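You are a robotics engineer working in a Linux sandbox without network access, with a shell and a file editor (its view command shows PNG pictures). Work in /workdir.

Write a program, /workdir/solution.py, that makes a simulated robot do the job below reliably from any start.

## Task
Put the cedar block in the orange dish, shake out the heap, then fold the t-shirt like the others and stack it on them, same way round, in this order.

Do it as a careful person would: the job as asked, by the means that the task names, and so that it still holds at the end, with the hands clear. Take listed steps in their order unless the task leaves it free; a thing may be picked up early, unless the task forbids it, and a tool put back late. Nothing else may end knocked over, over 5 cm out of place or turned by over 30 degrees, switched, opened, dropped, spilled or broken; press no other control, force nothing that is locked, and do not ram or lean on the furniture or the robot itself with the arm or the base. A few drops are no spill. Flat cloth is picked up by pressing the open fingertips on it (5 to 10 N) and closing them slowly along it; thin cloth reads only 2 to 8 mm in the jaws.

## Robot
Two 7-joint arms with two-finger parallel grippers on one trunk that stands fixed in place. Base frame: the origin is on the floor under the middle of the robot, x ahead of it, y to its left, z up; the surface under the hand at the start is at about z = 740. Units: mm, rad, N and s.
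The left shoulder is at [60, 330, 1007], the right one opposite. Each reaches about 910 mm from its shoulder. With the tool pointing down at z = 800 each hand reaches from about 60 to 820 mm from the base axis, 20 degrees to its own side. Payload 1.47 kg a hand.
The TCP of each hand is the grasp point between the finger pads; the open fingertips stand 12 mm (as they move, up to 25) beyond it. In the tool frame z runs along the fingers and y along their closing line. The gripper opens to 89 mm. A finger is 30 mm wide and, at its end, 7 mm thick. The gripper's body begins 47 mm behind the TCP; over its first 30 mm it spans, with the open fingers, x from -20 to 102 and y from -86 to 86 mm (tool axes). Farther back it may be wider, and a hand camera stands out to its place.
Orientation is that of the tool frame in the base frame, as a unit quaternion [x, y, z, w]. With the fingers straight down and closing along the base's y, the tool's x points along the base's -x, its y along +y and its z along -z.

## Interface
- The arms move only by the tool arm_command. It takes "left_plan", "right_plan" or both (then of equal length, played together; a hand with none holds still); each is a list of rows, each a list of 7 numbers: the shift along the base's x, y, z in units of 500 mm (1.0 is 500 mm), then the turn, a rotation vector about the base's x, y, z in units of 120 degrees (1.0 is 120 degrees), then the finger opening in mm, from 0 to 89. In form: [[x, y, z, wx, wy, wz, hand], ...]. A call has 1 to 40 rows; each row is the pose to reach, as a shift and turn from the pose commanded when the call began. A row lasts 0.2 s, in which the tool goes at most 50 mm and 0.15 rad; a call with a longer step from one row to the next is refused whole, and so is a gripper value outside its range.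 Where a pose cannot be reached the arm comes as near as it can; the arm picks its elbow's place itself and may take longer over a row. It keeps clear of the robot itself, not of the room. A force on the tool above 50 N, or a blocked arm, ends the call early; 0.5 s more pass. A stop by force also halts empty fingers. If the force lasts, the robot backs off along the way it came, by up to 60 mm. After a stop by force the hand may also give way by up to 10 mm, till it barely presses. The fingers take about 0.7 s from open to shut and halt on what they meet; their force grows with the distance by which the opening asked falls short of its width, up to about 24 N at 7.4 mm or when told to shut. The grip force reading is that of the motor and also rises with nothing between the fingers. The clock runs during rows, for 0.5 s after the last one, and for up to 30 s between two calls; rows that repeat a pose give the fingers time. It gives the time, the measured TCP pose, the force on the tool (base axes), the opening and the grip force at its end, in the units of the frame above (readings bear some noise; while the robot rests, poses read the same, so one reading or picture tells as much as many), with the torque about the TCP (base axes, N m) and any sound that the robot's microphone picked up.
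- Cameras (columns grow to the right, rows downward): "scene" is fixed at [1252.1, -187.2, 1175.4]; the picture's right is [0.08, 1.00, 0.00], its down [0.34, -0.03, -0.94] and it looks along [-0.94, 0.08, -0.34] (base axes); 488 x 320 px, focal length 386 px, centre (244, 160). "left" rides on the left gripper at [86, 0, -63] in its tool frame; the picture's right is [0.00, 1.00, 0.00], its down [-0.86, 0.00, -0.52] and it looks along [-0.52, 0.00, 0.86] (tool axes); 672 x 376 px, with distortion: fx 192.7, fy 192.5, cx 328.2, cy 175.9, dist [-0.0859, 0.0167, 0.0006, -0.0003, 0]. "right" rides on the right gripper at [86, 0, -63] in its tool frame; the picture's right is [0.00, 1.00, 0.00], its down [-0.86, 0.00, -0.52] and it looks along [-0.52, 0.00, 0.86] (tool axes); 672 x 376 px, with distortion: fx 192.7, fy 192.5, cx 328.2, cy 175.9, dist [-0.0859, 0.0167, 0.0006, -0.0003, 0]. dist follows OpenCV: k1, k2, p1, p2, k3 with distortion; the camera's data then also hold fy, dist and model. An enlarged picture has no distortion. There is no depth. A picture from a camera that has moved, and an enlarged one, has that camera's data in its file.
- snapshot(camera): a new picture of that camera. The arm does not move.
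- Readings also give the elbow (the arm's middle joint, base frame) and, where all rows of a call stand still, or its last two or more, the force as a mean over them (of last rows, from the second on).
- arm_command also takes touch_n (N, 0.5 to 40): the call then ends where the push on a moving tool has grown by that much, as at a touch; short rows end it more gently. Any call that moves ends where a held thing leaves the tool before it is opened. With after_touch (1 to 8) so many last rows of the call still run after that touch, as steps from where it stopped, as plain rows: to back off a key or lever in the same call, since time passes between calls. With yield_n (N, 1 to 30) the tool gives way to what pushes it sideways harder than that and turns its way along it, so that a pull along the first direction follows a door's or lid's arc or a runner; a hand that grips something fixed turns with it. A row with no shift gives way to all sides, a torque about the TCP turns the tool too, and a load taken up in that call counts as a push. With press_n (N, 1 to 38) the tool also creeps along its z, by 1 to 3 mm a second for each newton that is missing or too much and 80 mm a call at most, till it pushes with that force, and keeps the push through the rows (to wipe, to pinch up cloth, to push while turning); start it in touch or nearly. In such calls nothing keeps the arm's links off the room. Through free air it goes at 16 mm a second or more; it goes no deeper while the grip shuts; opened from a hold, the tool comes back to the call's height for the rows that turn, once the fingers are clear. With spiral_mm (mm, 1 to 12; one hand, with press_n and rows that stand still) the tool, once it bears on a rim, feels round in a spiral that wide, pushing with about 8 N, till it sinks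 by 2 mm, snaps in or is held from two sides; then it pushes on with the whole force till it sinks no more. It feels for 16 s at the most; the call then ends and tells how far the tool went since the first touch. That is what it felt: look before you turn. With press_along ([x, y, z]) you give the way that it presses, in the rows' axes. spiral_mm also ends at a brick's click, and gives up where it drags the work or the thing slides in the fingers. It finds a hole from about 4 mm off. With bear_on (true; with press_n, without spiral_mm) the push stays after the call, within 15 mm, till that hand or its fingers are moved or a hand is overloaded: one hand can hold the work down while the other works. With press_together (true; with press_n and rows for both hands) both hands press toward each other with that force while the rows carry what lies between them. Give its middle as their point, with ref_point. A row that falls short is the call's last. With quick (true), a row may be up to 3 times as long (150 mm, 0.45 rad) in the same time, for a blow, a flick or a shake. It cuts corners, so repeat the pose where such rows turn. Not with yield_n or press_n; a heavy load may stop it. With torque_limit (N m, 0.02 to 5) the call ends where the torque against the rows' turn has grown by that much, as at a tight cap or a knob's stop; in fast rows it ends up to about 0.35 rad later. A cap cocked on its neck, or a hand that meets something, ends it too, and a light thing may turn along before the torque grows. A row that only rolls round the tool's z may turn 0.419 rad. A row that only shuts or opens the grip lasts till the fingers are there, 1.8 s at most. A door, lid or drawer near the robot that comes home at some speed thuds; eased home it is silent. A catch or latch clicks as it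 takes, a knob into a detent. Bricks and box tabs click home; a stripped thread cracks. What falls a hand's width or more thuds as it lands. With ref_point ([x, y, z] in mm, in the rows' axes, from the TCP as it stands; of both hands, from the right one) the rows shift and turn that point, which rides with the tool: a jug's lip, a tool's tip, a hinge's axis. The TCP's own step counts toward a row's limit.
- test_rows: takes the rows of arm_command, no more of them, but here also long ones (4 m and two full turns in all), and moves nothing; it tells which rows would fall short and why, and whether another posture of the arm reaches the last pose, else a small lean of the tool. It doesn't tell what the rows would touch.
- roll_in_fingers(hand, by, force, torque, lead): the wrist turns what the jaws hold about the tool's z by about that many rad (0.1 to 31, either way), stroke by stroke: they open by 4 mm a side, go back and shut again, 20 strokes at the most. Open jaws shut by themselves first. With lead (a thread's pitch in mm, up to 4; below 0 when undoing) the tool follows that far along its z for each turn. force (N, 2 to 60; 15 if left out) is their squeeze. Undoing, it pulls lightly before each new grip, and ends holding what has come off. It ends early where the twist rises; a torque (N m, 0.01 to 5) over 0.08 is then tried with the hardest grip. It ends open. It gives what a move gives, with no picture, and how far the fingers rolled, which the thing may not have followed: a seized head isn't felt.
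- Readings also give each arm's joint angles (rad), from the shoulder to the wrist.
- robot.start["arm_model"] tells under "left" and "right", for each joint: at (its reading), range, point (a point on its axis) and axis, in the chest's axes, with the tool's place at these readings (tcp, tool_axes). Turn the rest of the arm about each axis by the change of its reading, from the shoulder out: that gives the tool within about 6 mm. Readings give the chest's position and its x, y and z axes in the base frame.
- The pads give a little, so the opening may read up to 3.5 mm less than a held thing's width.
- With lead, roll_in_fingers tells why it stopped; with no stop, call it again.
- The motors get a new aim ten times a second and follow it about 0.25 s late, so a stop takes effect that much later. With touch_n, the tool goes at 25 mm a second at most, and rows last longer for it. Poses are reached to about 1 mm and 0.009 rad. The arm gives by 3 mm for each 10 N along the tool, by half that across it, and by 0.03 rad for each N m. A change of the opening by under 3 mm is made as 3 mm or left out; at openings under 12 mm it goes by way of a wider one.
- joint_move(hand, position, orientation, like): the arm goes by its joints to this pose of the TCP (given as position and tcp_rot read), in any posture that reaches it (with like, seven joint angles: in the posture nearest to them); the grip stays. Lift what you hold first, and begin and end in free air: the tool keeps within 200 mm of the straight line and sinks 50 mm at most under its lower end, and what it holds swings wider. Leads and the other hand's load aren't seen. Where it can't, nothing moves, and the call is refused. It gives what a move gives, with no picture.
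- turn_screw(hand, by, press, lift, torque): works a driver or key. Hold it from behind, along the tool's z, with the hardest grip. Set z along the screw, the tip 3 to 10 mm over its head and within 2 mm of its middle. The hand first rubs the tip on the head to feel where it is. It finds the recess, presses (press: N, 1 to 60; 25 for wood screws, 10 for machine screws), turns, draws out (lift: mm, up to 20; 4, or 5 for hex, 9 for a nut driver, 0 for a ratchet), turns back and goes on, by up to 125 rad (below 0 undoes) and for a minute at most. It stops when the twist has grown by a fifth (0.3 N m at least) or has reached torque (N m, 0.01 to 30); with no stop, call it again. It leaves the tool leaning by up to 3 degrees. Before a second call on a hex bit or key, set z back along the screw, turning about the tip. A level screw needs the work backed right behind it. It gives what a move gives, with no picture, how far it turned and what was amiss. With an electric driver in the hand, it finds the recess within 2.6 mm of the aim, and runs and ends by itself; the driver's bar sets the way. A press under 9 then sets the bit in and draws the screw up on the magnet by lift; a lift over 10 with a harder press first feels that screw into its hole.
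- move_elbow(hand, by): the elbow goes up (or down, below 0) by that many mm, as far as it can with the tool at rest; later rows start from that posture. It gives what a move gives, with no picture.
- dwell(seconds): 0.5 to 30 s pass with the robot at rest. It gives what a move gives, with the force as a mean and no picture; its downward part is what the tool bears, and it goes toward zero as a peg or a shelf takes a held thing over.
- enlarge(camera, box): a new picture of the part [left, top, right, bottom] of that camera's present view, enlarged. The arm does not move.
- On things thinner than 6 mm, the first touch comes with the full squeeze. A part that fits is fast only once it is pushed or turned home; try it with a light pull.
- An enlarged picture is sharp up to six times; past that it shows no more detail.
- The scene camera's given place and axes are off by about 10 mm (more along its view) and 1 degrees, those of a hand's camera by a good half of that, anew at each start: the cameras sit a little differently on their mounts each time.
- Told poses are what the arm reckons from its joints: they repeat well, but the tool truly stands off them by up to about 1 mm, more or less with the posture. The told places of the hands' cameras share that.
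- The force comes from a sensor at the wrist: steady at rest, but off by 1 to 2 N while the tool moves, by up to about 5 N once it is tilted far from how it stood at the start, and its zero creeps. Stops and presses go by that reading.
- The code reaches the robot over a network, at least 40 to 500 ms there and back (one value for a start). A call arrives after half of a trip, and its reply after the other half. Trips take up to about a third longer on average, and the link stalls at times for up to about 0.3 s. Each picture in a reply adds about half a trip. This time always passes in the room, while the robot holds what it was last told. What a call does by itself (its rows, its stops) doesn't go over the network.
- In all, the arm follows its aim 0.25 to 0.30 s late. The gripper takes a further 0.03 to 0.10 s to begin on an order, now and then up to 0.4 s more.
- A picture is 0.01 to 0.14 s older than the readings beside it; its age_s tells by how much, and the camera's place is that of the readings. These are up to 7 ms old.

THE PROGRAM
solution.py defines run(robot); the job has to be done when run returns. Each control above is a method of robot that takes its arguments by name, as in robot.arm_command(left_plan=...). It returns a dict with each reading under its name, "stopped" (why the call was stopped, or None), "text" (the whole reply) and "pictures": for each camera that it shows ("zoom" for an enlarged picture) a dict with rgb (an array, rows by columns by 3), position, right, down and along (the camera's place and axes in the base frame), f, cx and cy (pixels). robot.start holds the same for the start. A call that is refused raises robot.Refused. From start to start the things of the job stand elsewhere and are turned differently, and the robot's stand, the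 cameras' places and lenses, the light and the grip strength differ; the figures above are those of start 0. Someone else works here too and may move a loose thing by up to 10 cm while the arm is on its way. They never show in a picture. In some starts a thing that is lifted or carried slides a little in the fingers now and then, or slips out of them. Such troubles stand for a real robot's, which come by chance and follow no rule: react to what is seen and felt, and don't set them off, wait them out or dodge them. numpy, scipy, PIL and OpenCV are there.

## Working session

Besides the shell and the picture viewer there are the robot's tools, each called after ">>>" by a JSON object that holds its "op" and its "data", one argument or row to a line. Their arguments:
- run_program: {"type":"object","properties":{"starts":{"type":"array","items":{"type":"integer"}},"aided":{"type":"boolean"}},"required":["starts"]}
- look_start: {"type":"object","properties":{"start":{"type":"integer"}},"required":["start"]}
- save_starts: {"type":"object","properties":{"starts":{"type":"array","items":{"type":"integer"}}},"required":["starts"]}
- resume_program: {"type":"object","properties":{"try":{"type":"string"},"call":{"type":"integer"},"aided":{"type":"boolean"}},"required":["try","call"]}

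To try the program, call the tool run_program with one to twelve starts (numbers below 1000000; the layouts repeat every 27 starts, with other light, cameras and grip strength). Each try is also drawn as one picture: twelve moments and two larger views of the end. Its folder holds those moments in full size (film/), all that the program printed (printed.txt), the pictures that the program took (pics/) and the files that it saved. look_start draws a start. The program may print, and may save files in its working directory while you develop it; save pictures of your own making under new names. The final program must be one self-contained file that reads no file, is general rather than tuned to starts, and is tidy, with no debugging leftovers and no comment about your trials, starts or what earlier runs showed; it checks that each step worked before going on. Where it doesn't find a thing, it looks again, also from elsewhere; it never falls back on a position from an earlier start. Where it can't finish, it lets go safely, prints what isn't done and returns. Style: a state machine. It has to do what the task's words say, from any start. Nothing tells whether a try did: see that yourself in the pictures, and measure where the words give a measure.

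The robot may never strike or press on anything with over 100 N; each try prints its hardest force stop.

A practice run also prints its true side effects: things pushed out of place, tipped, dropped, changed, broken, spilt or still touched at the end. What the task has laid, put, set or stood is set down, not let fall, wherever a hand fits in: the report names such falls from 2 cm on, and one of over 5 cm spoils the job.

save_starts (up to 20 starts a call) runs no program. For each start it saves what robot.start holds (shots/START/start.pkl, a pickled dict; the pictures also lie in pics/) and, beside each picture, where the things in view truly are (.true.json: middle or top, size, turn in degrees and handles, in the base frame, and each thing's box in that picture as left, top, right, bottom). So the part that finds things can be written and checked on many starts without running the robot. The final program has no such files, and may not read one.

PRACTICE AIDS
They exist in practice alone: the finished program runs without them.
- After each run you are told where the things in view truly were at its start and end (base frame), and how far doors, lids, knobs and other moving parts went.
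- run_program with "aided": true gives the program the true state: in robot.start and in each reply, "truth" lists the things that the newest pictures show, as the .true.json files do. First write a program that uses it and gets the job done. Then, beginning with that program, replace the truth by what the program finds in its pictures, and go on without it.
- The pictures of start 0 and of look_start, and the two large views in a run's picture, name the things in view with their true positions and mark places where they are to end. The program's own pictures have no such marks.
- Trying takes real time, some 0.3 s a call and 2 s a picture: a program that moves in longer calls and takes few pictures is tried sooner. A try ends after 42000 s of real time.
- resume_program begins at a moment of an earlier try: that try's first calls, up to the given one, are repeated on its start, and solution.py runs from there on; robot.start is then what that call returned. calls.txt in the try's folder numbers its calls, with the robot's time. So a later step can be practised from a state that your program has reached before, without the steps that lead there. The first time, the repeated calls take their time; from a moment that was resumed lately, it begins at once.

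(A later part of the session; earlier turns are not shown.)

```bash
        return self.stack

    def stack(self):
        """Take the folded shirt by its fold, turn it round and lay it on the pile, collar first."""
        arms = self.arms
        self.see_pile()
        pile, level = self.pile, self.pile_level
        cloth = self.see_shirt(TABLE + 12, 450.0)
        self.steps_done = 3
        frame = replace(self.frame, middle=cloth.middle)
        v = np.mean(cloth.sides(frame, -60))
        fold, _ = cloth.ends(frame, v)
        length = frame.local(cloth.outline)[:, 0].max() - fold
        edge, hang = frame.world(fold, v), length - SCOOP_DEPTH
        landing, end = pile.world(length / 2), pile.world(SCOOP_DEPTH - 3 - length / 2)
        hand = nearer_hand(edge, landing)
        turn = wrapped(heading(pile.axis) - heading(frame.axis) + 180, 180)
        options = [(closing_yaw(hand, edge, frame.axis, middle), way) for middle in (90, 270) for way in (-360, -180, 0, 180, 360)
                   if abs(wrapped(turn + way - heading(pile.axis) + heading(frame.axis))) > 90]
        yaw, way = min(options, key=lambda o: max(abs(SIDE[hand] * (y - azimuth(hand, xy)) - 180)
                                                  for y, xy in ((o[0], edge), (o[0] + turn + o[1], landing), (o[0] + turn + o[1], end))))
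        if not self.hands.scoop(hand, edge, frame.axis, yaw):
            self.hands.let_go([hand], -frame.axis)
            return self.stack
        held, top = arms.pose[hand], level + hang + 35
        rise = [held.but(xy=edge + (SCOOP_DEPTH + u) * frame.axis, z=z, lean=lean * frame.axis)
                for u, z, lean in ((15, 820, 25), (80, 910, 10), (150, top, 0))]
        over = Pose(landing + 8 * pile.axis, top, yaw + turn + way)
        arms.move({hand: rise + [over]}, rest=2)
        if not arms.holding(hand):
            return self.judge_shirt
        down = [over.but(xy=landing + t * (end - landing), z=level + 10 + (1 - s) * (hang - 6), lean=lean * pile.axis)
                for t, s, lean in ((0, 0, 0), (0.2, 0.27, 8), (0.6, 0.66, 20), (0.87, 0.92, 28), (1, 1, 30))]
        arms.move({hand: down}, step=25)
        self.hands.let_go([hand], -pile.axis, 36.0)
        self.shirt_at = pile.middle
        return self.smooth

    def smooth(self):
        cloth = self.see_shirt(self.pile_level + 12, 420.0)
        frame = replace(self.pile, middle=cloth.middle)
        collar = frame.local(cloth.outline)[:, 0].max()
        place = frame.world(collar - 48, np.mean(cloth.sides(frame, collar - 45)))
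        self.hands.spread(nearer_hand(place), place, left_of(frame.axis), self.pile_level)
        return self.check

    def check(self):
        self.see_shirt(self.pile_level + 12, 420.0)
        self.steps_done = 4
        self.arms.make_room()
        return None


def run(robot):
    job = Job(robot)
    try:
        job.run(job.survey)
    except (GiveUp, robot.Refused) as reason:
        print(f"Not done: {', '.join(job.STEPS[job.steps_done:])} ({reason})")
E
sed -i 's/^from dataclasses import/from collections import Counter\nfrom dataclasses import/' src/a_head.py
cat > src/z_debug.py <<'E'


# ======== development only
import pickle, time, os, re, traceback
START = int((re.findall(r"start(\d+)", os.getcwd()) or [0])[0])
T0 = time.time(); STATE = {"n": 0, "truth": None, "name": ""}
def log(*a):
    with open("log.txt", "a") as f: print(*a, file=f)
def fmt(p): return str(np.round(p.vector()).astype(int).tolist()).replace(" ", "")
def shirt_truth(T):
    t = [t for t in T or [] if "pink" in t["name"]]
    return {k: t[0][k] for k in ("own_corners", "neck", "lies_open", "top_z")} if t else None
_note0 = Arms._note
def _note(self, r, grips):
    _note0(self, r, grips)
    log(f"  t={r['time']:.1f} R{time.time()-T0:.0f}", *[f"{h[0]}{fmt(self.pose[h])} w{self.width(h)} F{np.round(r[h+'_contact_force']).astype(int).tolist()}" for h in (grips or HANDS)],
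        (r["stopped"] or "")[:75], *[l[:200] for l in r["text"].split("\n") if "reach" in l or "Sound" in l or "sound" in l])
Arms._note = _note
def _picture(self, hand, box):
    r = self.robot.enlarge(camera=hand, box=box); p = r["pictures"]["zoom"]
    view = View(hand, p); view.remount(self.offsets[hand])
    STATE["n"] += 1; name = f"v{STATE['n']:02d}_{STATE['name']}"
    if box != self.WIDE or self.table is not None:
        pickle.dump((p, r.get("truth"), hand, self.offsets[hand]), open(name + ".pkl", "wb")); log("  view", name, hand, shirt_truth(r.get("truth")) or "")
    return view
Eyes.picture = _picture
def _wrap(name):
    f = getattr(Job, name)
    def g(self):
        STATE["name"] = name; STATE["n"] += 1
        log(f"== {name} t={self.arms.reply['time']:.1f} R{time.time()-T0:.0f} calls={STATE.get('calls')}")
        keep = {k: v for k, v in vars(self).items() if k not in ("arms", "hands", "eyes", "cloth")}
        keep = {k: (("Box", vars(v)) if isinstance(v, Box) else v) for k, v in keep.items()}
        pickle.dump((name, keep, self.eyes.offsets, self.eyes.table and vars(self.eyes.table)), open(f"s{STATE['n']:02d}_{name}.state", "wb"))
        return f(self)
    g.__name__ = name; setattr(Job, name, g)
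for _n in [n for n, f in vars(Job).items() if callable(f) and f.__code__.co_argcount == 1 and not n.startswith(("see_", "_")) and n not in ("give_up",)]: _wrap(_n)
class Counted:
    def __init__(s, r): s.r = r; s.start = r.start; s.Refused = r.Refused; STATE["calls"] = 0
    def __getattr__(s, n):
        def f(**k):
            STATE["calls"] += 1
            return getattr(s.r, n)(**k)
        return f
def restore(job, path):
    name, keep, job.eyes.offsets, table = pickle.load(open(path, "rb"))
    job.eyes.table = Box(**table)
    for k, v in keep.items(): setattr(job, k, Box(**v[1]) if isinstance(v, tuple) and v and isinstance(v[0], str) else v)
    for h in HANDS:
        if job.arms.reply[h + "_gripper_force"] > 10: job.arms.pose[h] = job.arms.pose[h].but(grip=0.0)
    return getattr(job, name)
_run0 = run
def run(robot):
    if "setup" in globals(): setup()
    if "resume" in globals(): return resume(Job(Counted(robot)))
    _run0(Counted(robot))
E
cat > build.sh <<'E'
#!/bin/bash
cd /workdir; cat src/a_head.py src/b_arms.py src/c_vision.py src/d_things.py src/e_job.py > tmp/clean.py
if [ "$1" = clean ]; then cp tmp/clean.py solution.py; else cat tmp/clean.py src/z_debug.py $1 > solution.py; fi
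python3 -c "import ast;ast.parse(open('solution.py').read())"
E
chmod +x build.sh; ./build.sh clean
cat > dev/lib.py <<'E'
import sys,glob,pickle,time,os
os.system('cd /workdir; cat src/a_head.py src/b_arms.py src/c_vision.py src/d_things.py src/e_job.py > tmp/clean.py')
exec(compile(open('/workdir/tmp/clean.py').read(),'/workdir/tmp/clean.py','exec'))
np.set_printoptions(precision=1,suppress=True,linewidth=200)
def load(d,n,h=None):
    p,T=pickle.load(open(f'{d}/{n}.pkl','rb')); return View(h or n[:-1],p),T
def loadv(f):
    p,T,h,off=pickle.load(open(f,'rb')); v=View(h,p); v.remount(off); return v,T
def loads(f):
    name,keep,off,table=pickle.load(open(f,'rb'))
    return {k:(Box(**v[1]) if isinstance(v,tuple) and v and isinstance(v[0],str) else v) for k,v in keep.items()}
def thing(T,k): return ([t for t in T or [] if k in t['name']]+[None])[0]
exec(open('/workdir/dev/t_v.py').read().split('\n',1)[1])
E
python3 - <<'E'
exec(open('/workdir/dev/lib.py').read())
ims=[]
for d in sorted(glob.glob('runs/016_start*')):
    off,tab,T,V=cal(d); e=Eyes(None,None); e.table=tab
    print(d[-7:],[e.spot(c,V) for c in ('dish','block','pile','shirt')],[np.array(thing(T.values(),k).get('centre',[0,0])[:2]) for k in ('block','teal','pink')])
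    if not os.path.exists(d+'/heap.pkl'): continue
    for n in ('pile','done','pile2'):
        v,TT=load(d,n,'right'); v.remount(off['right']); b=thing(TT,'block'); di=thing(T.values(),'dish'); dc=np.array(di.get('top',di.get('centre'))[:2]); te=thing(T.values(),'teal')
        r=find_dish(v,dc); P=find_pile(v,np.array(te['centre'][:2]),786); B=b and find_block(v,np.array(b['centre'][:2]),b['centre'][2]-10)
        f=lambda x,c,yaw:x and (x.middle-c[:2],round(wrapped(heading(x.axis)-yaw,180),1),round(x.length),round(x.width))
        print('   ',n,'dish',f(r,dc,di['yaw']),'pile',f(P,te['centre'],te['yaw']+90),P and round(heading(P.axis)),'block',b and f(B,b['centre'],b['yaw']))
    v,TT=load(d,'heap','left'); v.remount(off['left']); c=np.array(thing(T.values(),'pink')['centre'][:2]); C=Cloth.find(v,c,742)
    K=C.farthest_corners(); L=[]
    for h in HANDS:
        p=corner_pinch(h,C,K[h]); print('   ',h,p.vector(),out_of_reach(h,p),C.hem(),C.lying_open())
        for s in (1,-1): L.append((Box(p.xy+s*23.5*direction(p.yaw+90),direction(p.yaw),30,7).corners(),(0,255,0)))
    ims.append(show(v.overhead(c,170,742),[],L,d[-7:]))
tiles(ims,4)
for n,h in (('l4z','left'),('r4z','right')):
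    v,T=load('runs/008_start13',n,h); m=v.overhead((420,35),460,743,1.5); C=Cloth(m,m.patches(m.shirt,5000,gap=8)[0]); t=time.time(); print(C.lying_open(),C.hem(),time.time()-t,C.shows_print)
E
```

```text
_start0 [array([ 574.4, -467.3]), array([ 347.9, -488.7]), array([ 343.4, -488.2]), array([627.4, 204.3])] [array([ 355., -492.]), array([ 354., -491.]), array([627., 205.])]
    pile dish (array([ 1.5, -3.1]), 0.1, 122, 92) pile (array([-0.6, -1.4]), 0.4, 218, 180) -8 block (array([-0.4, -2.1]), 0.3, 71, 39)
    done dish (array([ 1.6, -3. ]), 0.3, 122, 92) pile (array([ 0.5, -2.9]), 2.1, 218, 179) -6 block (array([ 0.2, -1.7]), 0.2, 71, 41)
    pile2 dish (array([ 1.5, -3. ]), -1.0, 122, 95) pile (array([-0.1, -2.1]), 1.5, 217, 179) -6 block (array([ 0.9, -2.1]), 0.2, 71, 40)
    left [726.8 267.8 742.  131.2   0.    0.   40. ] 0 None None
    right [540.  151.1 742.  -95.7   0.    0.   40. ] 0 None None
start11 [array([ 663.2, -307.1]), array([ 445. , -278.5]), array([ 440.4, -277.6]), array([738.2, 351.3])] [array([ 451., -280.]), array([ 450., -279.]), array([741., 353.])]
    pile dish (array([ 0. , -2.5]), 1.0, 121, 92) pile None None block (array([-0.2, -2.3]), 0.1, 72, 38)
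    done dish (array([-0. , -2.5]), 1.0, 121, 92) pile None None block (array([ -0.5, -10. ]), 1.0, 88, 41)
    pile2 dish None pile (array([-0.8, -2.8]), 1.8, 216, 178) -5 block (array([-10. , -20.5]), 1.0, 59, 24)
    left [856.  382.5 748.1 183.4  24.    1.4  40. ] 0 None None
    right [ 659.6  319.2  754.7 -131.9   38.7   43.2   40. ] 11.689602940449959 None None
start14 [array([ 712.2, -234.5]), array([ 500.5, -228.8]), array([ 490.4, -232.4]), array([772.1, 438.6])] [array([ 501., -235.]), array([ 500., -234.]), array([789., 447.])]
    pile dish (array([-0.3, -2.2]), 0.1, 122, 92) pile None None block (array([-0.9, -1.2]), 0.1, 71, 38)
    done dish (array([-0.4, -2.4]), 0.0, 122, 92) pile None None block (array([-0.9, -1.9]), -0.2, 70, 39)
    pile2 dish None pile (array([-1.5, -2.8]), 2.0, 217, 179) 12 block (array([-0.4, -2. ]), -0.9, 71, 39)
    left [887.9 508.5 751.6 192.   39.1   8.3  40. ] 0 None None
    right [ 723.6  390.6  755.  -132.3   40.4   44.4   40. ] 104.10137006198715 None None
start15 [array([ 603.1, -652.8]), array([ 393.9, -695.1]), array([ 387.4, -690.3]), array([677. ,   4.7])] [array([ 400., -684.]), array([ 399., -683.]), array([679.,   7.])]
start19 [array([ 619.1, -415.8]), array([ 417.7, -381.9]), array([ 406.7, -378.4]), array([588.4, 274.8])] [array([ 408., -375.]), array([ 407., -374.]), array([587., 274.])]
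start20 [array([ 662.8, -331.8]), array([ 469.1, -374.7]), array([ 462.5, -373.6]), array([636.2, 334.6])] [array([ 471., -371.]), array([ 469., -370.]), array([637., 335.])]
    pile dish (array([ 1.5, -1.5]), 0.0, 121, 91) pile None None block (array([ 1., -1.]), -1.0, 70, 38)
    done dish (array([ 2., -1.]), 0.0, 120, 90) pile None None block (array([ 2.1, -8.9]), -1.2, 94, 43)
    pile2 dish (array([-6. , -0.5]), 0.0, 121, 78) pile (array([0.7, 0.1]), 0.4, 215, 180) 3 block (array([ 3.6, -7.2]), -2.6, 90, 43)
    left [736.8 396.3 742.  131.2   0.    0.   40. ] 0 None None
    right [549.8 295.8 749.  -95.7   2.8  27.9  40. ] 0 None None
start22 [array([552.9,   0.1]), array([331. , -10.8]), array([323.4, -10.7]), array([609.6, 707.2])] [array([336., -17.]), array([335., -16.]), array([617., 714.])]
    pile dish (array([ 1.1, -0.4]), 0.1, 121, 92) pile (array([0.2, 0.5]), 0.6, 217, 180) 1 block (array([0., 0.]), 1.0, 72, 38)
    done dish (array([ 0.5, -0.3]), 0.5, 121, 92) pile (array([-0.7,  0.5]), 0.6, 217, 180) 1 block (array([ 0.7, -8.3]), 0.2, 91, 43)
    pile2 dish (array([ 1. , -0.1]), 0.2, 121, 94) pile (array([-1. ,  1.5]), 0.0, 216, 181) 0 block (array([ 3.7, -7. ]), -3.7, 88, 42)
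    left [723.8 766.9 747.6 212.3  18.6  11.8  40. ] 0 None None
    right [527.1 672.2 756.1 -98.5  10.4  69.2  40. ] 226.5567372803697 None None
start24 [array([ 655.1, -679.8]), array([ 443.2, -753.6]), array([ 433.1, -746. ]), array([710. , -47.1])] [array([ 442., -739.]), array([ 441., -738.]), array([713., -45.])]
start26 [array([ 716.7, -265.5]), array([ 498.7, -234.7]), array([ 490.1, -238.5]), array([754.1, 389.6])] [array([ 501., -239.]), array([ 499., -238.]), array([757., 393.])]
    pile dish (array([ 0.2, -3.9]), -0.3, 121, 92) pile None None block (array([-1.3, -2.3]), 0.1, 72, 38)
    done dish (array([ 0.2, -4.2]), -0.2, 121, 92) pile None None block (array([-0.8, -6.9]), -0.3, 81, 42)
    pile2 dish None pile (array([-0.7, -3.7]), 2.3, 218, 179) 13 block None
    left [866.6 437.6 749.  187.3  27.8   3.6  40. ] 0 None None
    right [ 682.8  347.3  755.  -132.    40.2   44.6   40. ] 46.648828790540506 None None
_start3 [array([ 564. , -398.1]), array([ 337.5, -364.1]), array([ 326.4, -361.6]), array([533.2, 282.6])] [array([ 334., -359.]), array([ 333., -358.]), array([531., 282.])]
    pile dish (array([ 2. , -0.2]), 0.1, 122, 92) pile None None block (array([ 1. , -0.5]), 0.0, 70, 37)
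    done dish (array([ 1.9, -0.2]), 0.1, 122, 92) pile None None block (array([ 0.6, -4.5]), 0.6, 83, 43)
    pile2 dish None pile (array([0.4, 0.5]), 0.2, 215, 180) 1 block None
    left [627.2 349.5 742.  135.    0.    0.   40. ] 0 None None
    right [446.  224.1 742.  -92.9   0.    0.   40. ] 0 None None
_start8 [array([ 662.4, -592.9]), array([ 452.1, -633.8]), array([ 440.8, -628.4]), array([654.8,  66.3])] [array([ 451., -627.]), array([ 450., -626.]), array([656.,  68.])]
_start9 [array([ 720.8, -397.2]), array([ 507.3, -385.2]), array([ 498.7, -384.6]), array([800.8, 277. ])] [array([ 505., -381.]), array([ 504., -380.]), array([809., 279.])]
None None 0.048172950744628906 False
None None 0.0550837516784668 False
```

View /workdir/tmp/m.png

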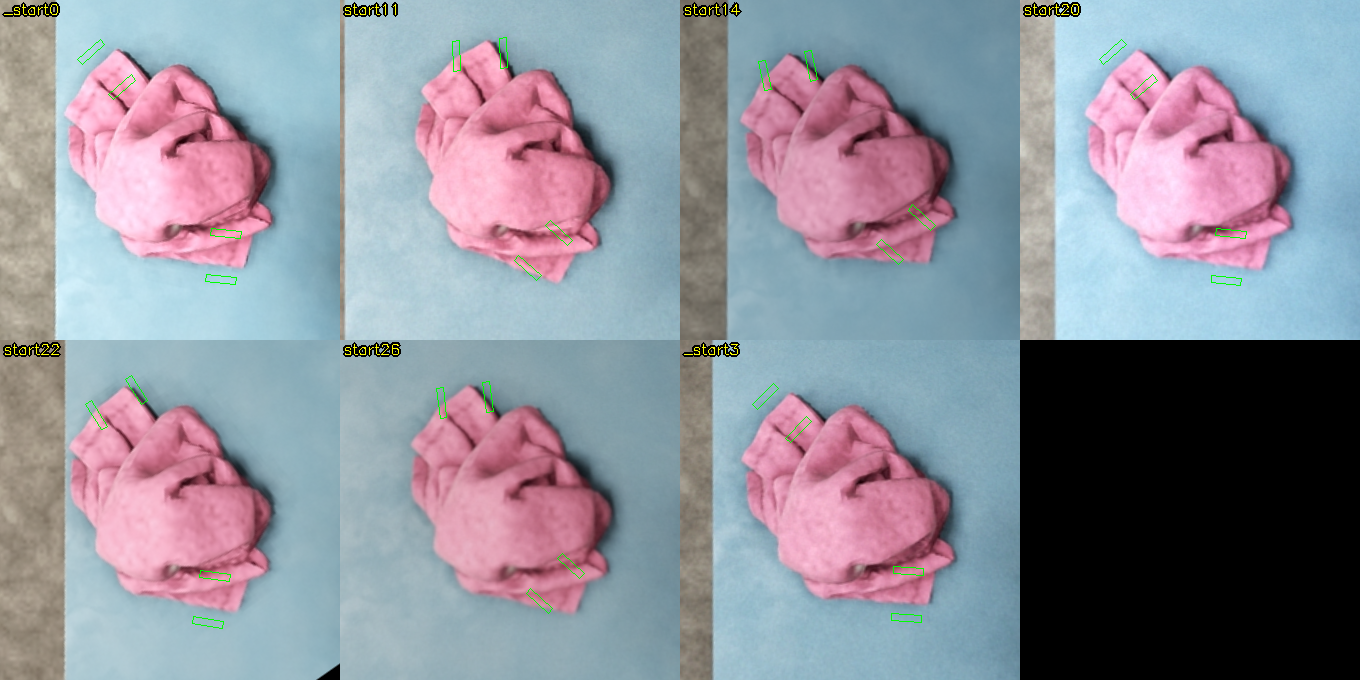

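```bash
cd /workdir && wc -l src/*.py && cat src/a_head.py src/b_arms.py
```

```text
   50 src/a_head.py
  180 src/b_arms.py
  169 src/c_vision.py
  213 src/d_things.py
  426 src/e_job.py
   56 src/z_debug.py
 1094 total
"""Put the cedar block in the dish, shake out the t-shirt, fold it and stack it on the pile.

Lengths are in mm and angles in degrees, in the robot's base frame.
"""
import math
from collections import Counter
from dataclasses import dataclass, replace

import cv2
import numpy as np
from scipy.optimize import least_squares
from scipy.spatial import cKDTree
from scipy.spatial.transform import Rotation

TABLE = 740.0
HANDS = ("left", "right")
SIDE = {"left": 1, "right": -1}
OTHER = {"left": "right", "right": "left"}


class GiveUp(Exception):
    """The job cannot be finished."""


# ---------------------------------------------------------------- plane geometry

def unit(v):
    return np.asarray(v, float) / max(np.linalg.norm(v), 1e-9)


def heading(v):
    return math.degrees(math.atan2(v[1], v[0]))


def direction(angle):
    return np.array([math.cos(math.radians(angle)), math.sin(math.radians(angle))])


def left_of(v):
    return np.array([-v[1], v[0]])


def wrapped(angle, period=360):
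    return (angle + period / 2) % period - period / 2


def distance(a, b):
    return float(np.linalg.norm(np.asarray(a, float) - b))


# ---------------------------------------------------------------- arms

SHOULDER = {hand: np.array([60.0, 330.0 * SIDE[hand], 1007.0]) for hand in HANDS}
TIP_BEYOND_TCP = 25.0           # ends of the shut fingers
TIP_TO_WRIST, WRIST_OFFSET = 272.0, 76.0
SHORTEST, LONGEST = 112.0, 625.0  # usable distance from shoulder to wrist
OPEN = 89.0
CLEAR = 900.0                   # the fingers pass over all things at this height
FINGERS_DOWN = Rotation.from_quat([0, 1, 0, 0])


@dataclass(frozen=True)
class Pose:
    """Place of the shut fingertips, turn about the vertical, tilt of the fingers and opening.

    The yaw counts whole turns. The lean points the way the fingers do; its length is the tilt.
    """
    xy: np.ndarray
    z: float
    yaw: float
    lean: np.ndarray = (0.0, 0.0)
    grip: float = 0.0

    def but(self, **changes):
        return replace(self, **changes)

    def shifted(self, dxy=(0.0, 0.0), dz=0.0):
        return self.but(xy=np.add(self.xy, dxy), z=self.z + dz)

    def vector(self):
        return np.array([*self.xy, self.z, self.yaw, *self.lean, self.grip], float)

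    def toward(self, other, part):
        v = self.vector() + part * (other.vector() - self.vector())
        return Pose(v[:2], v[2], v[3], v[4:6], v[6])

    def rotation(self):
        return tilt(self.lean) * Rotation.from_euler("z", self.yaw, degrees=True) * FINGERS_DOWN

    def behind_tip(self, length):
        return self.vector()[:3] - self.rotation().apply([0, 0, length])


def tilt(lean):
    return Rotation.from_rotvec(np.radians([lean[1], -lean[0], 0.0]))


def azimuth(hand, xy):
    return heading(np.asarray(xy) - SHOULDER[hand][:2])


def stretch(hand, pose):
    """Distance from the shoulder to the wrist."""
    arm = pose.behind_tip(TIP_TO_WRIST) - SHOULDER[hand]
    along = arm @ pose.rotation().apply([0, 0, 1])
    return math.hypot(along, math.sqrt(max(arm @ arm - along ** 2, 0)) - WRIST_OFFSET)


def out_of_reach(hand, pose):
    length = stretch(hand, pose)
    return max(length - LONGEST, SHORTEST - length, 0)


def within_reach(hand, pose, line=None):
    """The pose with as little more lean as the arm needs to get there, along the line if one is given."""
    line = direction(azimuth(hand, pose.xy)) if line is None else line
    options = (pose.but(lean=np.add(pose.lean, angle * line)) for angle in sorted(range(-70, 71, 2), key=abs))
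    return min(options, key=lambda option: out_of_reach(hand, option))


def nearer_hand(*places):
    return min(HANDS, key=lambda hand: max(distance(xy, SHOULDER[hand][:2]) for xy in places))


def yaw_near(hand, xy, yaw, period, middle=180):
    """Of the yaws that are a period apart, the one nearest this place in the last joint's range."""
    wanted = azimuth(hand, xy) + SIDE[hand] * middle
    return wanted + wrapped(yaw - wanted, period)


def closing_yaw(hand, xy, line, middle=180):
    """The yaw at which the jaws close along the line."""
    return yaw_near(hand, xy, heading(line) - 90, 180, middle)


class Arms:
    """Moves the hands through poses and keeps track of where they are."""

    def __init__(self, robot):
        self.robot = robot
        self.reply = robot.start
        self.pose = {hand: self._read(hand, self.width(hand)) for hand in HANDS}

    def width(self, hand):
        return self.reply[hand + "_grip_width"]

    def _read(self, hand, grip):
        rotation = Rotation.from_quat(self.reply[hand + "_tcp_rot"])
        fingers = rotation.apply([0, 0, 1])
        tip = np.array(self.reply[hand + "_position"]) + TIP_BEYOND_TCP * fingers
        lean = math.degrees(math.acos(np.clip(-fingers[2], -1, 1))) * unit(fingers[:2])
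        yaw = heading((tilt(lean).inv() * rotation).apply([-1, 0, 0]))
        last_joint = math.degrees(self.reply[hand + "_joint angles"][6])
        return Pose(tip[:2], tip[2], yaw_near(hand, tip[:2], yaw, 360, 180 + last_joint), lean, min(grip, OPEN))

    def _note(self, reply, grips):
        self.reply = reply
        self.pose = {hand: self._read(hand, grips.get(hand, self.pose[hand].grip)) for hand in HANDS}

    def _plan(self, hand, rows):
        start = self.pose[hand]
        return [[*((row.behind_tip(TIP_BEYOND_TCP) - start.behind_tip(TIP_BEYOND_TCP)) / 500).tolist(),
                 *((row.rotation() * start.rotation().inv()).as_rotvec() / math.radians(120)).tolist(),
                 float(np.clip(row.grip, 0, OPEN))] for row in rows]

    def move(self, ways, step=42.0, rest=0, **options):
        """Take each hand through its list of poses, in step with the other. False if it was stopped."""
        turn = 21.0 if options.get("quick") else 7.2
        ways = {hand: [within_reach(hand, pose) for pose in way] for hand, way in ways.items()}
        while any(ways.values()):
            rows = self._next_rows(ways, step, turn)
            if not any(ways.values()):
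                rows = {hand: (r + r[-1:] * rest)[:40] for hand, r in rows.items()}
            reply = self.robot.arm_command(**{hand + "_plan": self._plan(hand, r) for hand, r in rows.items()}, **options)
            self._note(reply, {hand: r[-1].grip for hand, r in rows.items()})
            if reply["stopped"]:
                return False
        return True

    def _next_rows(self, ways, step, turn):
        """Rows for one call; the poses that they get to are taken off the ways."""
        at = {hand: self.pose[hand] for hand in ways}
        rows = {hand: [] for hand in ways}
        for _ in range(40):
            gaps = [way[0].vector() - at[hand].vector() for hand, way in ways.items()]
            left = max(1, *(math.ceil(max(np.linalg.norm(g[:3]) / step, np.linalg.norm(g[3:6]) / turn) - 1e-6) for g in gaps))
            for hand, way in ways.items():
                at[hand] = way.pop(0) if left == 1 else at[hand].toward(way[0], 1 / left)
                rows[hand].append(at[hand])
            if not any(ways.values()) or any(np.linalg.norm((at[h].vector() - self.pose[h].vector())[3:6]) > 150 for h in ways):
                break
        return rows

    def travel(self, ways):
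        """Move briskly through free air."""
        return self.move(ways, step=110.0, rest=1, quick=True)

    def approach(self, goals):
        """Rise clear of all things, cross over and come to the given poses from above."""
        self.travel({hand: [self.pose[hand].but(z=max(self.pose[hand].z, CLEAR))] * 2 + [goal.but(z=max(goal.z, CLEAR))]
                     for hand, goal in goals.items()})
        if any(goal.z < CLEAR for goal in goals.values()):
            self.move({hand: [goal] for hand, goal in goals.items()})

    def parked(self, hand):
        return Pose(np.array([300.0, 540.0 * SIDE[hand]]), 1130.0, 200.0 * SIDE[hand], grip=OPEN)

    def make_room(self, *working):
        """Park the hands that have nothing to do."""
        idle = [hand for hand in HANDS if hand not in working and distance(self.pose[hand].xy, self.parked(hand).xy) > 20]
        if idle:
            self.approach({hand: self.parked(hand) for hand in idle})

    def holding(self, *hands):
        return all(self.width(hand) > 0.8 for hand in hands)

    def unwind(self, hand):
        """Bring the arm into its plain posture, elbow up, from which it reaches all of the table."""
        pose = self.pose[hand]
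        swing = math.radians(azimuth(hand, pose.xy))
        roll = SIDE[hand] * (math.radians(pose.yaw) - swing) - math.pi
        try:
            reply = self.robot.joint_move(hand=hand, position=pose.behind_tip(TIP_BEYOND_TCP).tolist(),
                                          orientation=pose.rotation().as_quat().tolist(),
                                          like=[-SIDE[hand] * swing, 0.0, 0.0, 1.7, 0.0, 1.5, roll])
        except self.robot.Refused:
            return
        self._note(reply, {})
```

```bash
cd /workdir && cat src/c_vision.py src/d_things.py
```

```text
# ---------------------------------------------------------------- pictures

class View:
    """An undistorted picture with the place and the axes of its camera."""

    def __init__(self, hand, picture):
        self.hand, self.rgb = hand, picture["rgb"]
        self.focal, self.centre = picture["f"], np.array([picture["cx"], picture["cy"]]) - 0.5
        self.told_place = np.array(picture["position"], float)
        self.told_axes = np.array([picture["right"], picture["down"], picture["along"]], float)
        self.remount(np.zeros(6))

    def remount(self, offset):
        """Correct the camera by a shift and a turn in its own axes."""
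        self.place = self.told_place + offset[:3] @ self.told_axes
        self.axes = Rotation.from_rotvec(offset[3:], degrees=True).as_matrix() @ self.told_axes

    def ground(self, pixels, z=TABLE):
        """Where the rays through the pixels meet the level z."""
        rays = np.c_[(pixels - self.centre) / self.focal, np.ones(len(pixels))] @ self.axes
        return self.place[:2] + rays[:, :2] * ((z - self.place[2]) / np.minimum(rays[:, 2:], -0.05))

    def pixels(self, points, z):
        rays = (np.insert(points, 2, z, axis=-1) - self.place) @ self.axes.T
        return self.centre + self.focal * rays[..., :2] / np.maximum(rays[..., 2:], 1.0)

    def shows_whole(self, outline, z):
        """Whether the outline keeps clear of the picture's frame and of the open fingers."""
        pixels = self.pixels(outline, z)
        above_fingers = pixels[:, 1] < self.centre[1] + 0.19 * self.focal
        return bool(((pixels > 4).all(axis=1) & (pixels[:, 0] < self.rgb.shape[1] - 5) & above_fingers).all())

    def overhead(self, middle, radius, z, scale=1.0):
        """The level z around a place as a map: columns run along x and rows along y."""
        steps = np.arange(-radius, radius, scale)
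        pixels = self.pixels(np.dstack(np.meshgrid(middle[0] + steps, middle[1] + steps)), z)
        rgb = cv2.remap(self.rgb, np.clip(pixels, -9, 9999).astype(np.float32), None, cv2.INTER_LINEAR)
        return Map(rgb, np.asarray(middle) - radius, scale)


class Colours:
    """Masks of the things in a picture, by hue and saturation."""

    def __init__(self, rgb):
        red, green, blue = cv2.split(np.log(cv2.GaussianBlur(rgb.astype(np.float32), (0, 0), 0.8) + 8))
        warm, cold = red - green, blue - green
        hue, strength = np.degrees(np.arctan2(cold, warm)), np.hypot(warm, cold)
        lit = np.maximum(red, green) > math.log(48)
        self.table = lit & (cold - warm > 0.13) & (warm > -0.5) & (warm < -0.04) & (cold > -0.03)
        self.shirt = lit & (warm > 0.1) & (hue > -6) & (hue < 60)
        self.pile = lit & (warm < -0.52) & (abs(cold) < 0.3)
        self.block = lit & (strength > 0.5) & (hue > -42) & (hue < -14)
        self.dish = lit & (strength > 0.6) & (hue > -68) & (hue <= -42)
        self.white = (green > math.log(120)) & (strength < 0.16)


class Map(Colours):
    """A picture redrawn as seen from straight above."""

    def __init__(self, rgb, origin, scale):
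        super().__init__(rgb)
        self.rgb, self.origin, self.scale = rgb, origin, scale

    def points(self, mask):
        return self.origin + self.scale * np.argwhere(mask)[:, ::-1]

    def within(self, outline):
        cells = np.round((outline - self.origin) / self.scale).astype(np.int32)
        return cv2.fillPoly(np.zeros(self.rgb.shape[:2], np.uint8), [cells], 1) > 0

    def patches(self, mask, least_area, gap=3.0, thin=3.0):
        """Outlines of the mask's patches, the largest first, without narrow gaps and thin parts."""
        mask = mask.astype(np.uint8)
        for operation, size in ((cv2.MORPH_CLOSE, gap), (cv2.MORPH_OPEN, thin)):
            mask = cv2.morphologyEx(mask, operation, cv2.getStructuringElement(cv2.MORPH_ELLIPSE, (int(size / self.scale) | 1,) * 2))
        found = [self.origin + self.scale * c[:, 0] for c in cv2.findContours(mask, cv2.RETR_EXTERNAL, cv2.CHAIN_APPROX_NONE)[0]]
        return sorted((c for c in found if area(c) >= least_area), key=area, reverse=True)


def area(outline):
    return cv2.contourArea(outline.astype(np.float32))


def depth_in(outline, point):
    """How far the point lies inside the outline; below zero it lies outside."""
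    return cv2.pointPolygonTest(outline.astype(np.float32), (float(point[0]), float(point[1])), True)


@dataclass(frozen=True)
class Box:
    """A rectangle on the table; also a frame with u along its axis and v to the left of that."""
    middle: np.ndarray
    axis: np.ndarray
    length: float = 0.0
    width: float = 0.0

    @staticmethod
    def around(points):
        middle, (a, b), angle = cv2.minAreaRect(np.asarray(points, np.float32))
        return Box(np.array(middle), direction(angle if a >= b else angle + 90), max(a, b), min(a, b))

    def world(self, u, v=0.0):
        return self.middle + np.multiply.outer(u, self.axis) + np.multiply.outer(v, left_of(self.axis))

    def local(self, points):
        return (np.asarray(points) - self.middle) @ np.array([self.axis, left_of(self.axis)]).T

    def corners(self, margin=0.0):
        return self.world(np.array([1, 1, -1, -1]) * (self.length / 2 + margin), np.array([1, -1, -1, 1]) * (self.width / 2 + margin))

    def beyond(self, points):
        """How far the points lie outside the nearest side; below zero they lie inside."""
        return (abs(self.local(points)) - [self.length / 2, self.width / 2]).max(axis=-1)


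def table_rim(view):
    """Places on the border of the table top, to a fraction of a pixel."""
    window = np.ones((7, 7), np.uint8)
    mask = cv2.morphologyEx(Colours(view.rgb).table.astype(np.uint8), cv2.MORPH_OPEN, window)
    blue = cv2.GaussianBlur(view.rgb[..., 2].astype(np.float32) - view.rgb[..., 0], (0, 0), 0.9)
    high, low = cv2.dilate(blue, window), cv2.erode(blue, window)
    level = blue - (high + low) / 2
    border = (cv2.morphologyEx(mask, cv2.MORPH_GRADIENT, window[:5, :5]) > 0) & (high - low > 20) & (low > -35)
    found = []
    for step in ((1, 0), (0, 1)):
        beside = np.roll(level, (-step[1], -step[0]), (0, 1))
        rows, columns = np.nonzero((border & (level * beside < 0))[:-1, :-1])
        part = level[rows, columns] / (level - beside)[rows, columns]
        found.append(np.c_[columns, rows] + np.outer(part, step))
    rim = np.vstack(found)[::2]
    return rim[np.linalg.norm(view.ground(rim) - view.place[:2], axis=1) < 900]


def rough_table(views):
    maps = [view.overhead((550, 0), 1400, TABLE, 8.0) for view in views]
    patches = maps[0].patches(sum(m.table.astype(int) for m in maps) >= 2, 2e5, thin=24)
    if not patches:
        raise GiveUp("the table is not in view")
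    return Box.around(patches[0])


def calibrate(views):
    """The offsets of the hand cameras that make the table's edges coincide in all views, and the table."""
    rims, rough = [table_rim(view) for view in views], rough_table(views)
    start = np.array([*np.zeros(12), *rough.middle, heading(rough.axis), rough.length, rough.width])
    spread = np.array([5, 5, 5, 0.5, 0.5, 0.5] * 2 + [200, 200, 20, 200, 200])

    def unpack(x):
        return dict(zip(HANDS, x[:12].reshape(2, 6))), Box(x[12:14], direction(x[14]), x[15], x[16])

    def misses(x, chosen):
        offsets, table = unpack(x)
        for view, rim in zip(views, chosen):
            view.remount(offsets[view.hand])
            points = view.ground(rim)
            reach = np.hypot(np.linalg.norm(points - view.place[:2], axis=1), view.place[2] - TABLE)
            yield table.beyond(points) * (500 / reach) ** 2

    x = start
    for gate in (30.0, 12.0, 5.0, 2.5):
        chosen = [rim[abs(miss) < gate] for rim, miss in zip(rims, misses(x, rims))]
        x = least_squares(lambda y: np.r_[np.concatenate(list(misses(y, chosen))), 2 * (y - start) / spread],
                          x, x_scale=spread, loss="soft_l1", f_scale=gate / 3, max_nfev=15).x
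    offsets, table = unpack(x)
    for view in views:
        view.remount(offsets[view.hand])
    return offsets, table


# ---------------------------------------------------------------- things

BLOCK_HEIGHT = 20.0
# Half the outline of the flat t-shirt: u runs from the hem to the collar, v to the side.
HEM_CORNER, ARMPIT, CUFF_LOW, CUFF_TIP = np.array([(0.0, 159.0), (252.0, 160.0), (255.0, 200.0), (333.0, 241.0)])
SHOULDER_POINT, COLLAR_TIP, NAPE = np.array([(390.0, 128.0), (433.0, 52.0), (422.0, 0.0)])


def find_dish(view, near):
    top = view.overhead(near, 200, TABLE + 11)
    for outline in top.patches(top.dish | top.block, 1500, gap=7):
        box = Box.around(outline)
        if 100 < box.length < 140 and 72 < box.width < 108 and (top.dish & top.within(outline)).sum() > 500:
            return box
    return None


def find_block(view, near, support):
    top = view.overhead(near, 200, support + 0.6 * BLOCK_HEIGHT)
    for outline in top.patches(top.block, 600, thin=15):
        box = Box.around(outline)
        if box.length < 100 and box.width < 58 and view.shows_whole(outline, support):
            return box
    return None


def find_pile(view, near, level):
    """The pile's top shirt, with the axis pointing to its collar, away from its print."""
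    top = view.overhead(near, 260, level - 5)
    for outline in top.patches(top.pile, 20000, gap=7)[:1]:
        box = Box.around(outline)
        white = top.points(top.white & top.within(outline))
        if len(white) > 300 and view.shows_whole(outline, level) and box.length > box.width + 10:
            return replace(box, axis=-box.axis * np.sign(np.median(box.local(white)[:, 0])))
    return None


class Cloth:
    """The t-shirt as it is seen from above."""

    def __init__(self, top, outline):
        self.top, self.outline = top, outline
        self.inside = top.within(outline)
        self.middle = top.points(self.inside).mean(axis=0)
        self.shows_print = (top.white & self.inside & ~top.shirt).sum() * top.scale ** 2 > 600

    @staticmethod
    def find(view, near, level):
        top = view.overhead(near, 460, level, 1.5)
        for outline in top.patches(top.shirt, 8000, gap=8)[:1]:
            if view.shows_whole(outline, level):
                return Cloth(top, outline)
        return None

    def hull(self):
        return cv2.convexHull(self.outline.astype(np.float32), returnPoints=False)[:, 0]

    def farthest_corners(self):
        """Indices of the two points of the outline that lie farthest apart, by hand."""
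        hull = self.hull()
        gaps = np.linalg.norm(self.outline[hull, None] - self.outline[hull], axis=2)
        pair = hull[list(np.unravel_index(gaps.argmax(), gaps.shape))]
        return dict(zip(HANDS, sorted(pair, key=lambda i: -self.outline[i] @ (0.3, 1.0))))

    def edges_at(self, index):
        """The two edges that leave a corner, each as its direction and how far it runs straight."""
        edges = []
        for way in (1, -1):
            run = np.roll(self.outline, -index, axis=0)[::way][2:] - self.outline[index]
            reach = np.linalg.norm(run, axis=1)
            along = unit(run[np.argmax(reach > 30)])
            edges.append((along, reach[np.argmax(abs(run @ left_of(along)) > 10)]))
        return edges

    def hem(self):
        """The hem as a frame with its axis pointing into the shirt, if it lies straight with both corners free."""
        best, least = None, 45.0
        hull = np.sort(self.hull())
        for i in hull:
            run = np.roll(self.outline, -i, axis=0)
            for j in (hull - i) % len(run):
                width = distance(run[0], run[j])
                if not 270 < width < 345 or j * self.top.scale > 1.4 * width:
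                    continue
                across = left_of(unit(run[j] - run[0]))
                frame = Box((run[0] + run[j]) / 2, across * np.sign(across @ (self.middle - run[0])), 0.0, width)
                sides = np.array([self.sides(frame, u, 15) for u in (40, 100)])
                fault = np.percentile(abs(frame.local(run[:j])[:, 0]), 90) + abs(abs(sides) - width / 2).max()
                fault += 0.2 * abs(width - 2 * HEM_CORNER[1])
                if fault < least:
                    best, least = frame, fault
        return best

    def sides(self, frame, u, span=20):
        """The v of the left and the right border around a place along the frame's axis."""
        local = frame.local(self.outline)
        near = local[abs(local[:, 0] - u) < span, 1]
        if len(near) < 2:
            return 0.0, 0.0
        middle = (near.max() + near.min()) / 2
        return float(np.median(near[near >= middle])), float(np.median(near[near <= middle]))

    def ends(self, frame, v=0.0, span=25):
        """The u of the near and the far border around a place across the frame's axis."""
        right, left = self.sides(Box(frame.middle, left_of(frame.axis)), v, span)
        return -right, -left

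    def lying_open(self):
        """The frame of the shirt, from the middle of its hem to its collar, if its body lies flat."""
        def strewn(*corners):
            return np.vstack([np.linspace(a, b, int(distance(a, b) / 12), endpoint=False) for a, b in zip(corners, corners[1:])])

        half = np.vstack([strewn((0, 0), HEM_CORNER, ARMPIT - (30, 0)), strewn(SHOULDER_POINT, COLLAR_TIP, NAPE)])
        pattern = np.vstack([half, half * (1, -1)])
        nearest = cKDTree(self.outline)

        def misses(x):
            return nearest.query(Box(x[:2], direction(x[2])).world(*pattern.T))[0]

        guesses = [np.array([*(self.middle - 215 * direction(a)), a]) for a in range(0, 360, 8)]
        guesses = sorted(guesses, key=lambda x: misses(x).mean())[:4]
        fit = min((least_squares(misses, x, loss="soft_l1", f_scale=4, diff_step=1e-3) for x in guesses), key=lambda f: f.cost)
        if fit.fun.mean() > 8 or np.percentile(fit.fun, 95) > 24:
            return None
        return Box(fit.x[:2], direction(fit.x[2]))

    def cuff(self, frame, side):
        """The tip of a sleeve and the direction of its cuff, if the sleeve lies out."""
        local = frame.local(self.outline) * (1, side)
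        index = int(np.argmax(local @ (0.2, 1.0) - 1000 * (local[:, 0] < 200)))
        if local[index, 1] < ARMPIT[1] + 30:
            return None
        along = min((edge for edge, _ in self.edges_at(index)), key=lambda edge: edge @ frame.axis)
        return self.outline[index], along


class Eyes:
    """Looks for things with the hand cameras."""

    CAMERA_FROM_TIP = np.array([86.0, 0.0, -88.0])
    CLEAR_VIEW_TILT = 14.0        # between the fingers and the middle of what they leave free
    WIDE, CLOSE = [0, 0, 672, 376], [104, 0, 568, 261]

    def __init__(self, robot, arms):
        self.robot, self.arms = robot, arms
        self.offsets = {hand: np.zeros(6) for hand in HANDS}
        self.table, self.wide_views = None, []

    def vantage(self, hand, target, height, yaw):
        """A pose from which the camera sees the target from as nearly above as the arm allows."""
        outward = direction(azimuth(hand, target))
        for back in range(0, 700, 20):
            lean = math.degrees(math.atan2(back, height)) * outward - self.CLEAR_VIEW_TILT * direction(yaw)
            pose = Pose(target - back * outward, TABLE + height, yaw_near(hand, target, yaw, 360), lean, OPEN)
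            offset = pose.rotation().apply(self.CAMERA_FROM_TIP)
            pose = pose.shifted(-offset[:2], -offset[2])
            if stretch(hand, pose) < LONGEST:
                break
        return pose

    def picture(self, hand, box):
        view = View(hand, self.robot.enlarge(camera=hand, box=box)["pictures"]["zoom"])
        view.remount(self.offsets[hand])
        return view

    def sweep(self):
        """Take wide views of all the table, from several places and sides."""
        def stand(hand, x, y, height, turn):
            target = np.array([x, y * SIDE[hand]])
            return self.vantage(hand, target, height, azimuth(hand, target) + SIDE[hand] * turn)

        self.wide_views = []
        for place in ((560, 330, 520, 180), (330, 330, 480, 270), (480, 600, 480, 180)):
            self.arms.approach({hand: stand(hand, *place) for hand in HANDS})
            self.wide_views += [self.picture(hand, self.WIDE) for hand in HANDS]
        for hand in HANDS:
            self.arms.make_room(hand)
            for place in ((520, 60, 520, 180), (380, 60, 380, 70)):
                self.arms.approach({hand: stand(hand, *place)})
                self.wide_views.append(self.picture(hand, self.WIDE))

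    def survey(self):
        self.sweep()
        self.offsets, self.table = calibrate(self.wide_views)

    def spot(self, colour, views):
        """Roughly where the largest patch of a colour lies on the table, by the view nearest above it."""
        found = []
        for view in views:
            top = view.overhead(self.table.middle, 700, TABLE + 20, 4.0)
            patches = [p for p in top.patches(getattr(top, colour), 600, gap=12, thin=12) if self.table.beyond(p.mean(axis=0)) < 40]
            found += [(distance(p.mean(axis=0), view.place[:2]) / area(p) ** 0.25, p.mean(axis=0)) for p in patches[:1]]
        return min(found, key=lambda entry: entry[0])[1] if found else None

    def locate(self, colour, find, near=None, height=420.0, hand=None):
        """Look closely at a thing; where it isn't seen well, look again from elsewhere."""
        near = self.spot(colour, self.wide_views) if near is None else near
        for turn, higher in ((0, 0), (0, 60), (50, 40), (-50, 40), (0, 100)):
            if near is None:
                self.sweep()
                near = self.spot(colour, self.wide_views)
            if near is None:
                break
            looking = hand if hand and not higher else nearer_hand(near)
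            self.arms.make_room(looking)
            self.arms.approach({looking: self.vantage(looking, near, height + higher, 180 + turn)})
            thing = find(self.picture(looking, self.CLOSE), near)
            if thing is not None:
                return thing
            near = self.spot(colour, [self.picture(looking, self.WIDE)])
        raise GiveUp(f"the {colour} was not found")
```

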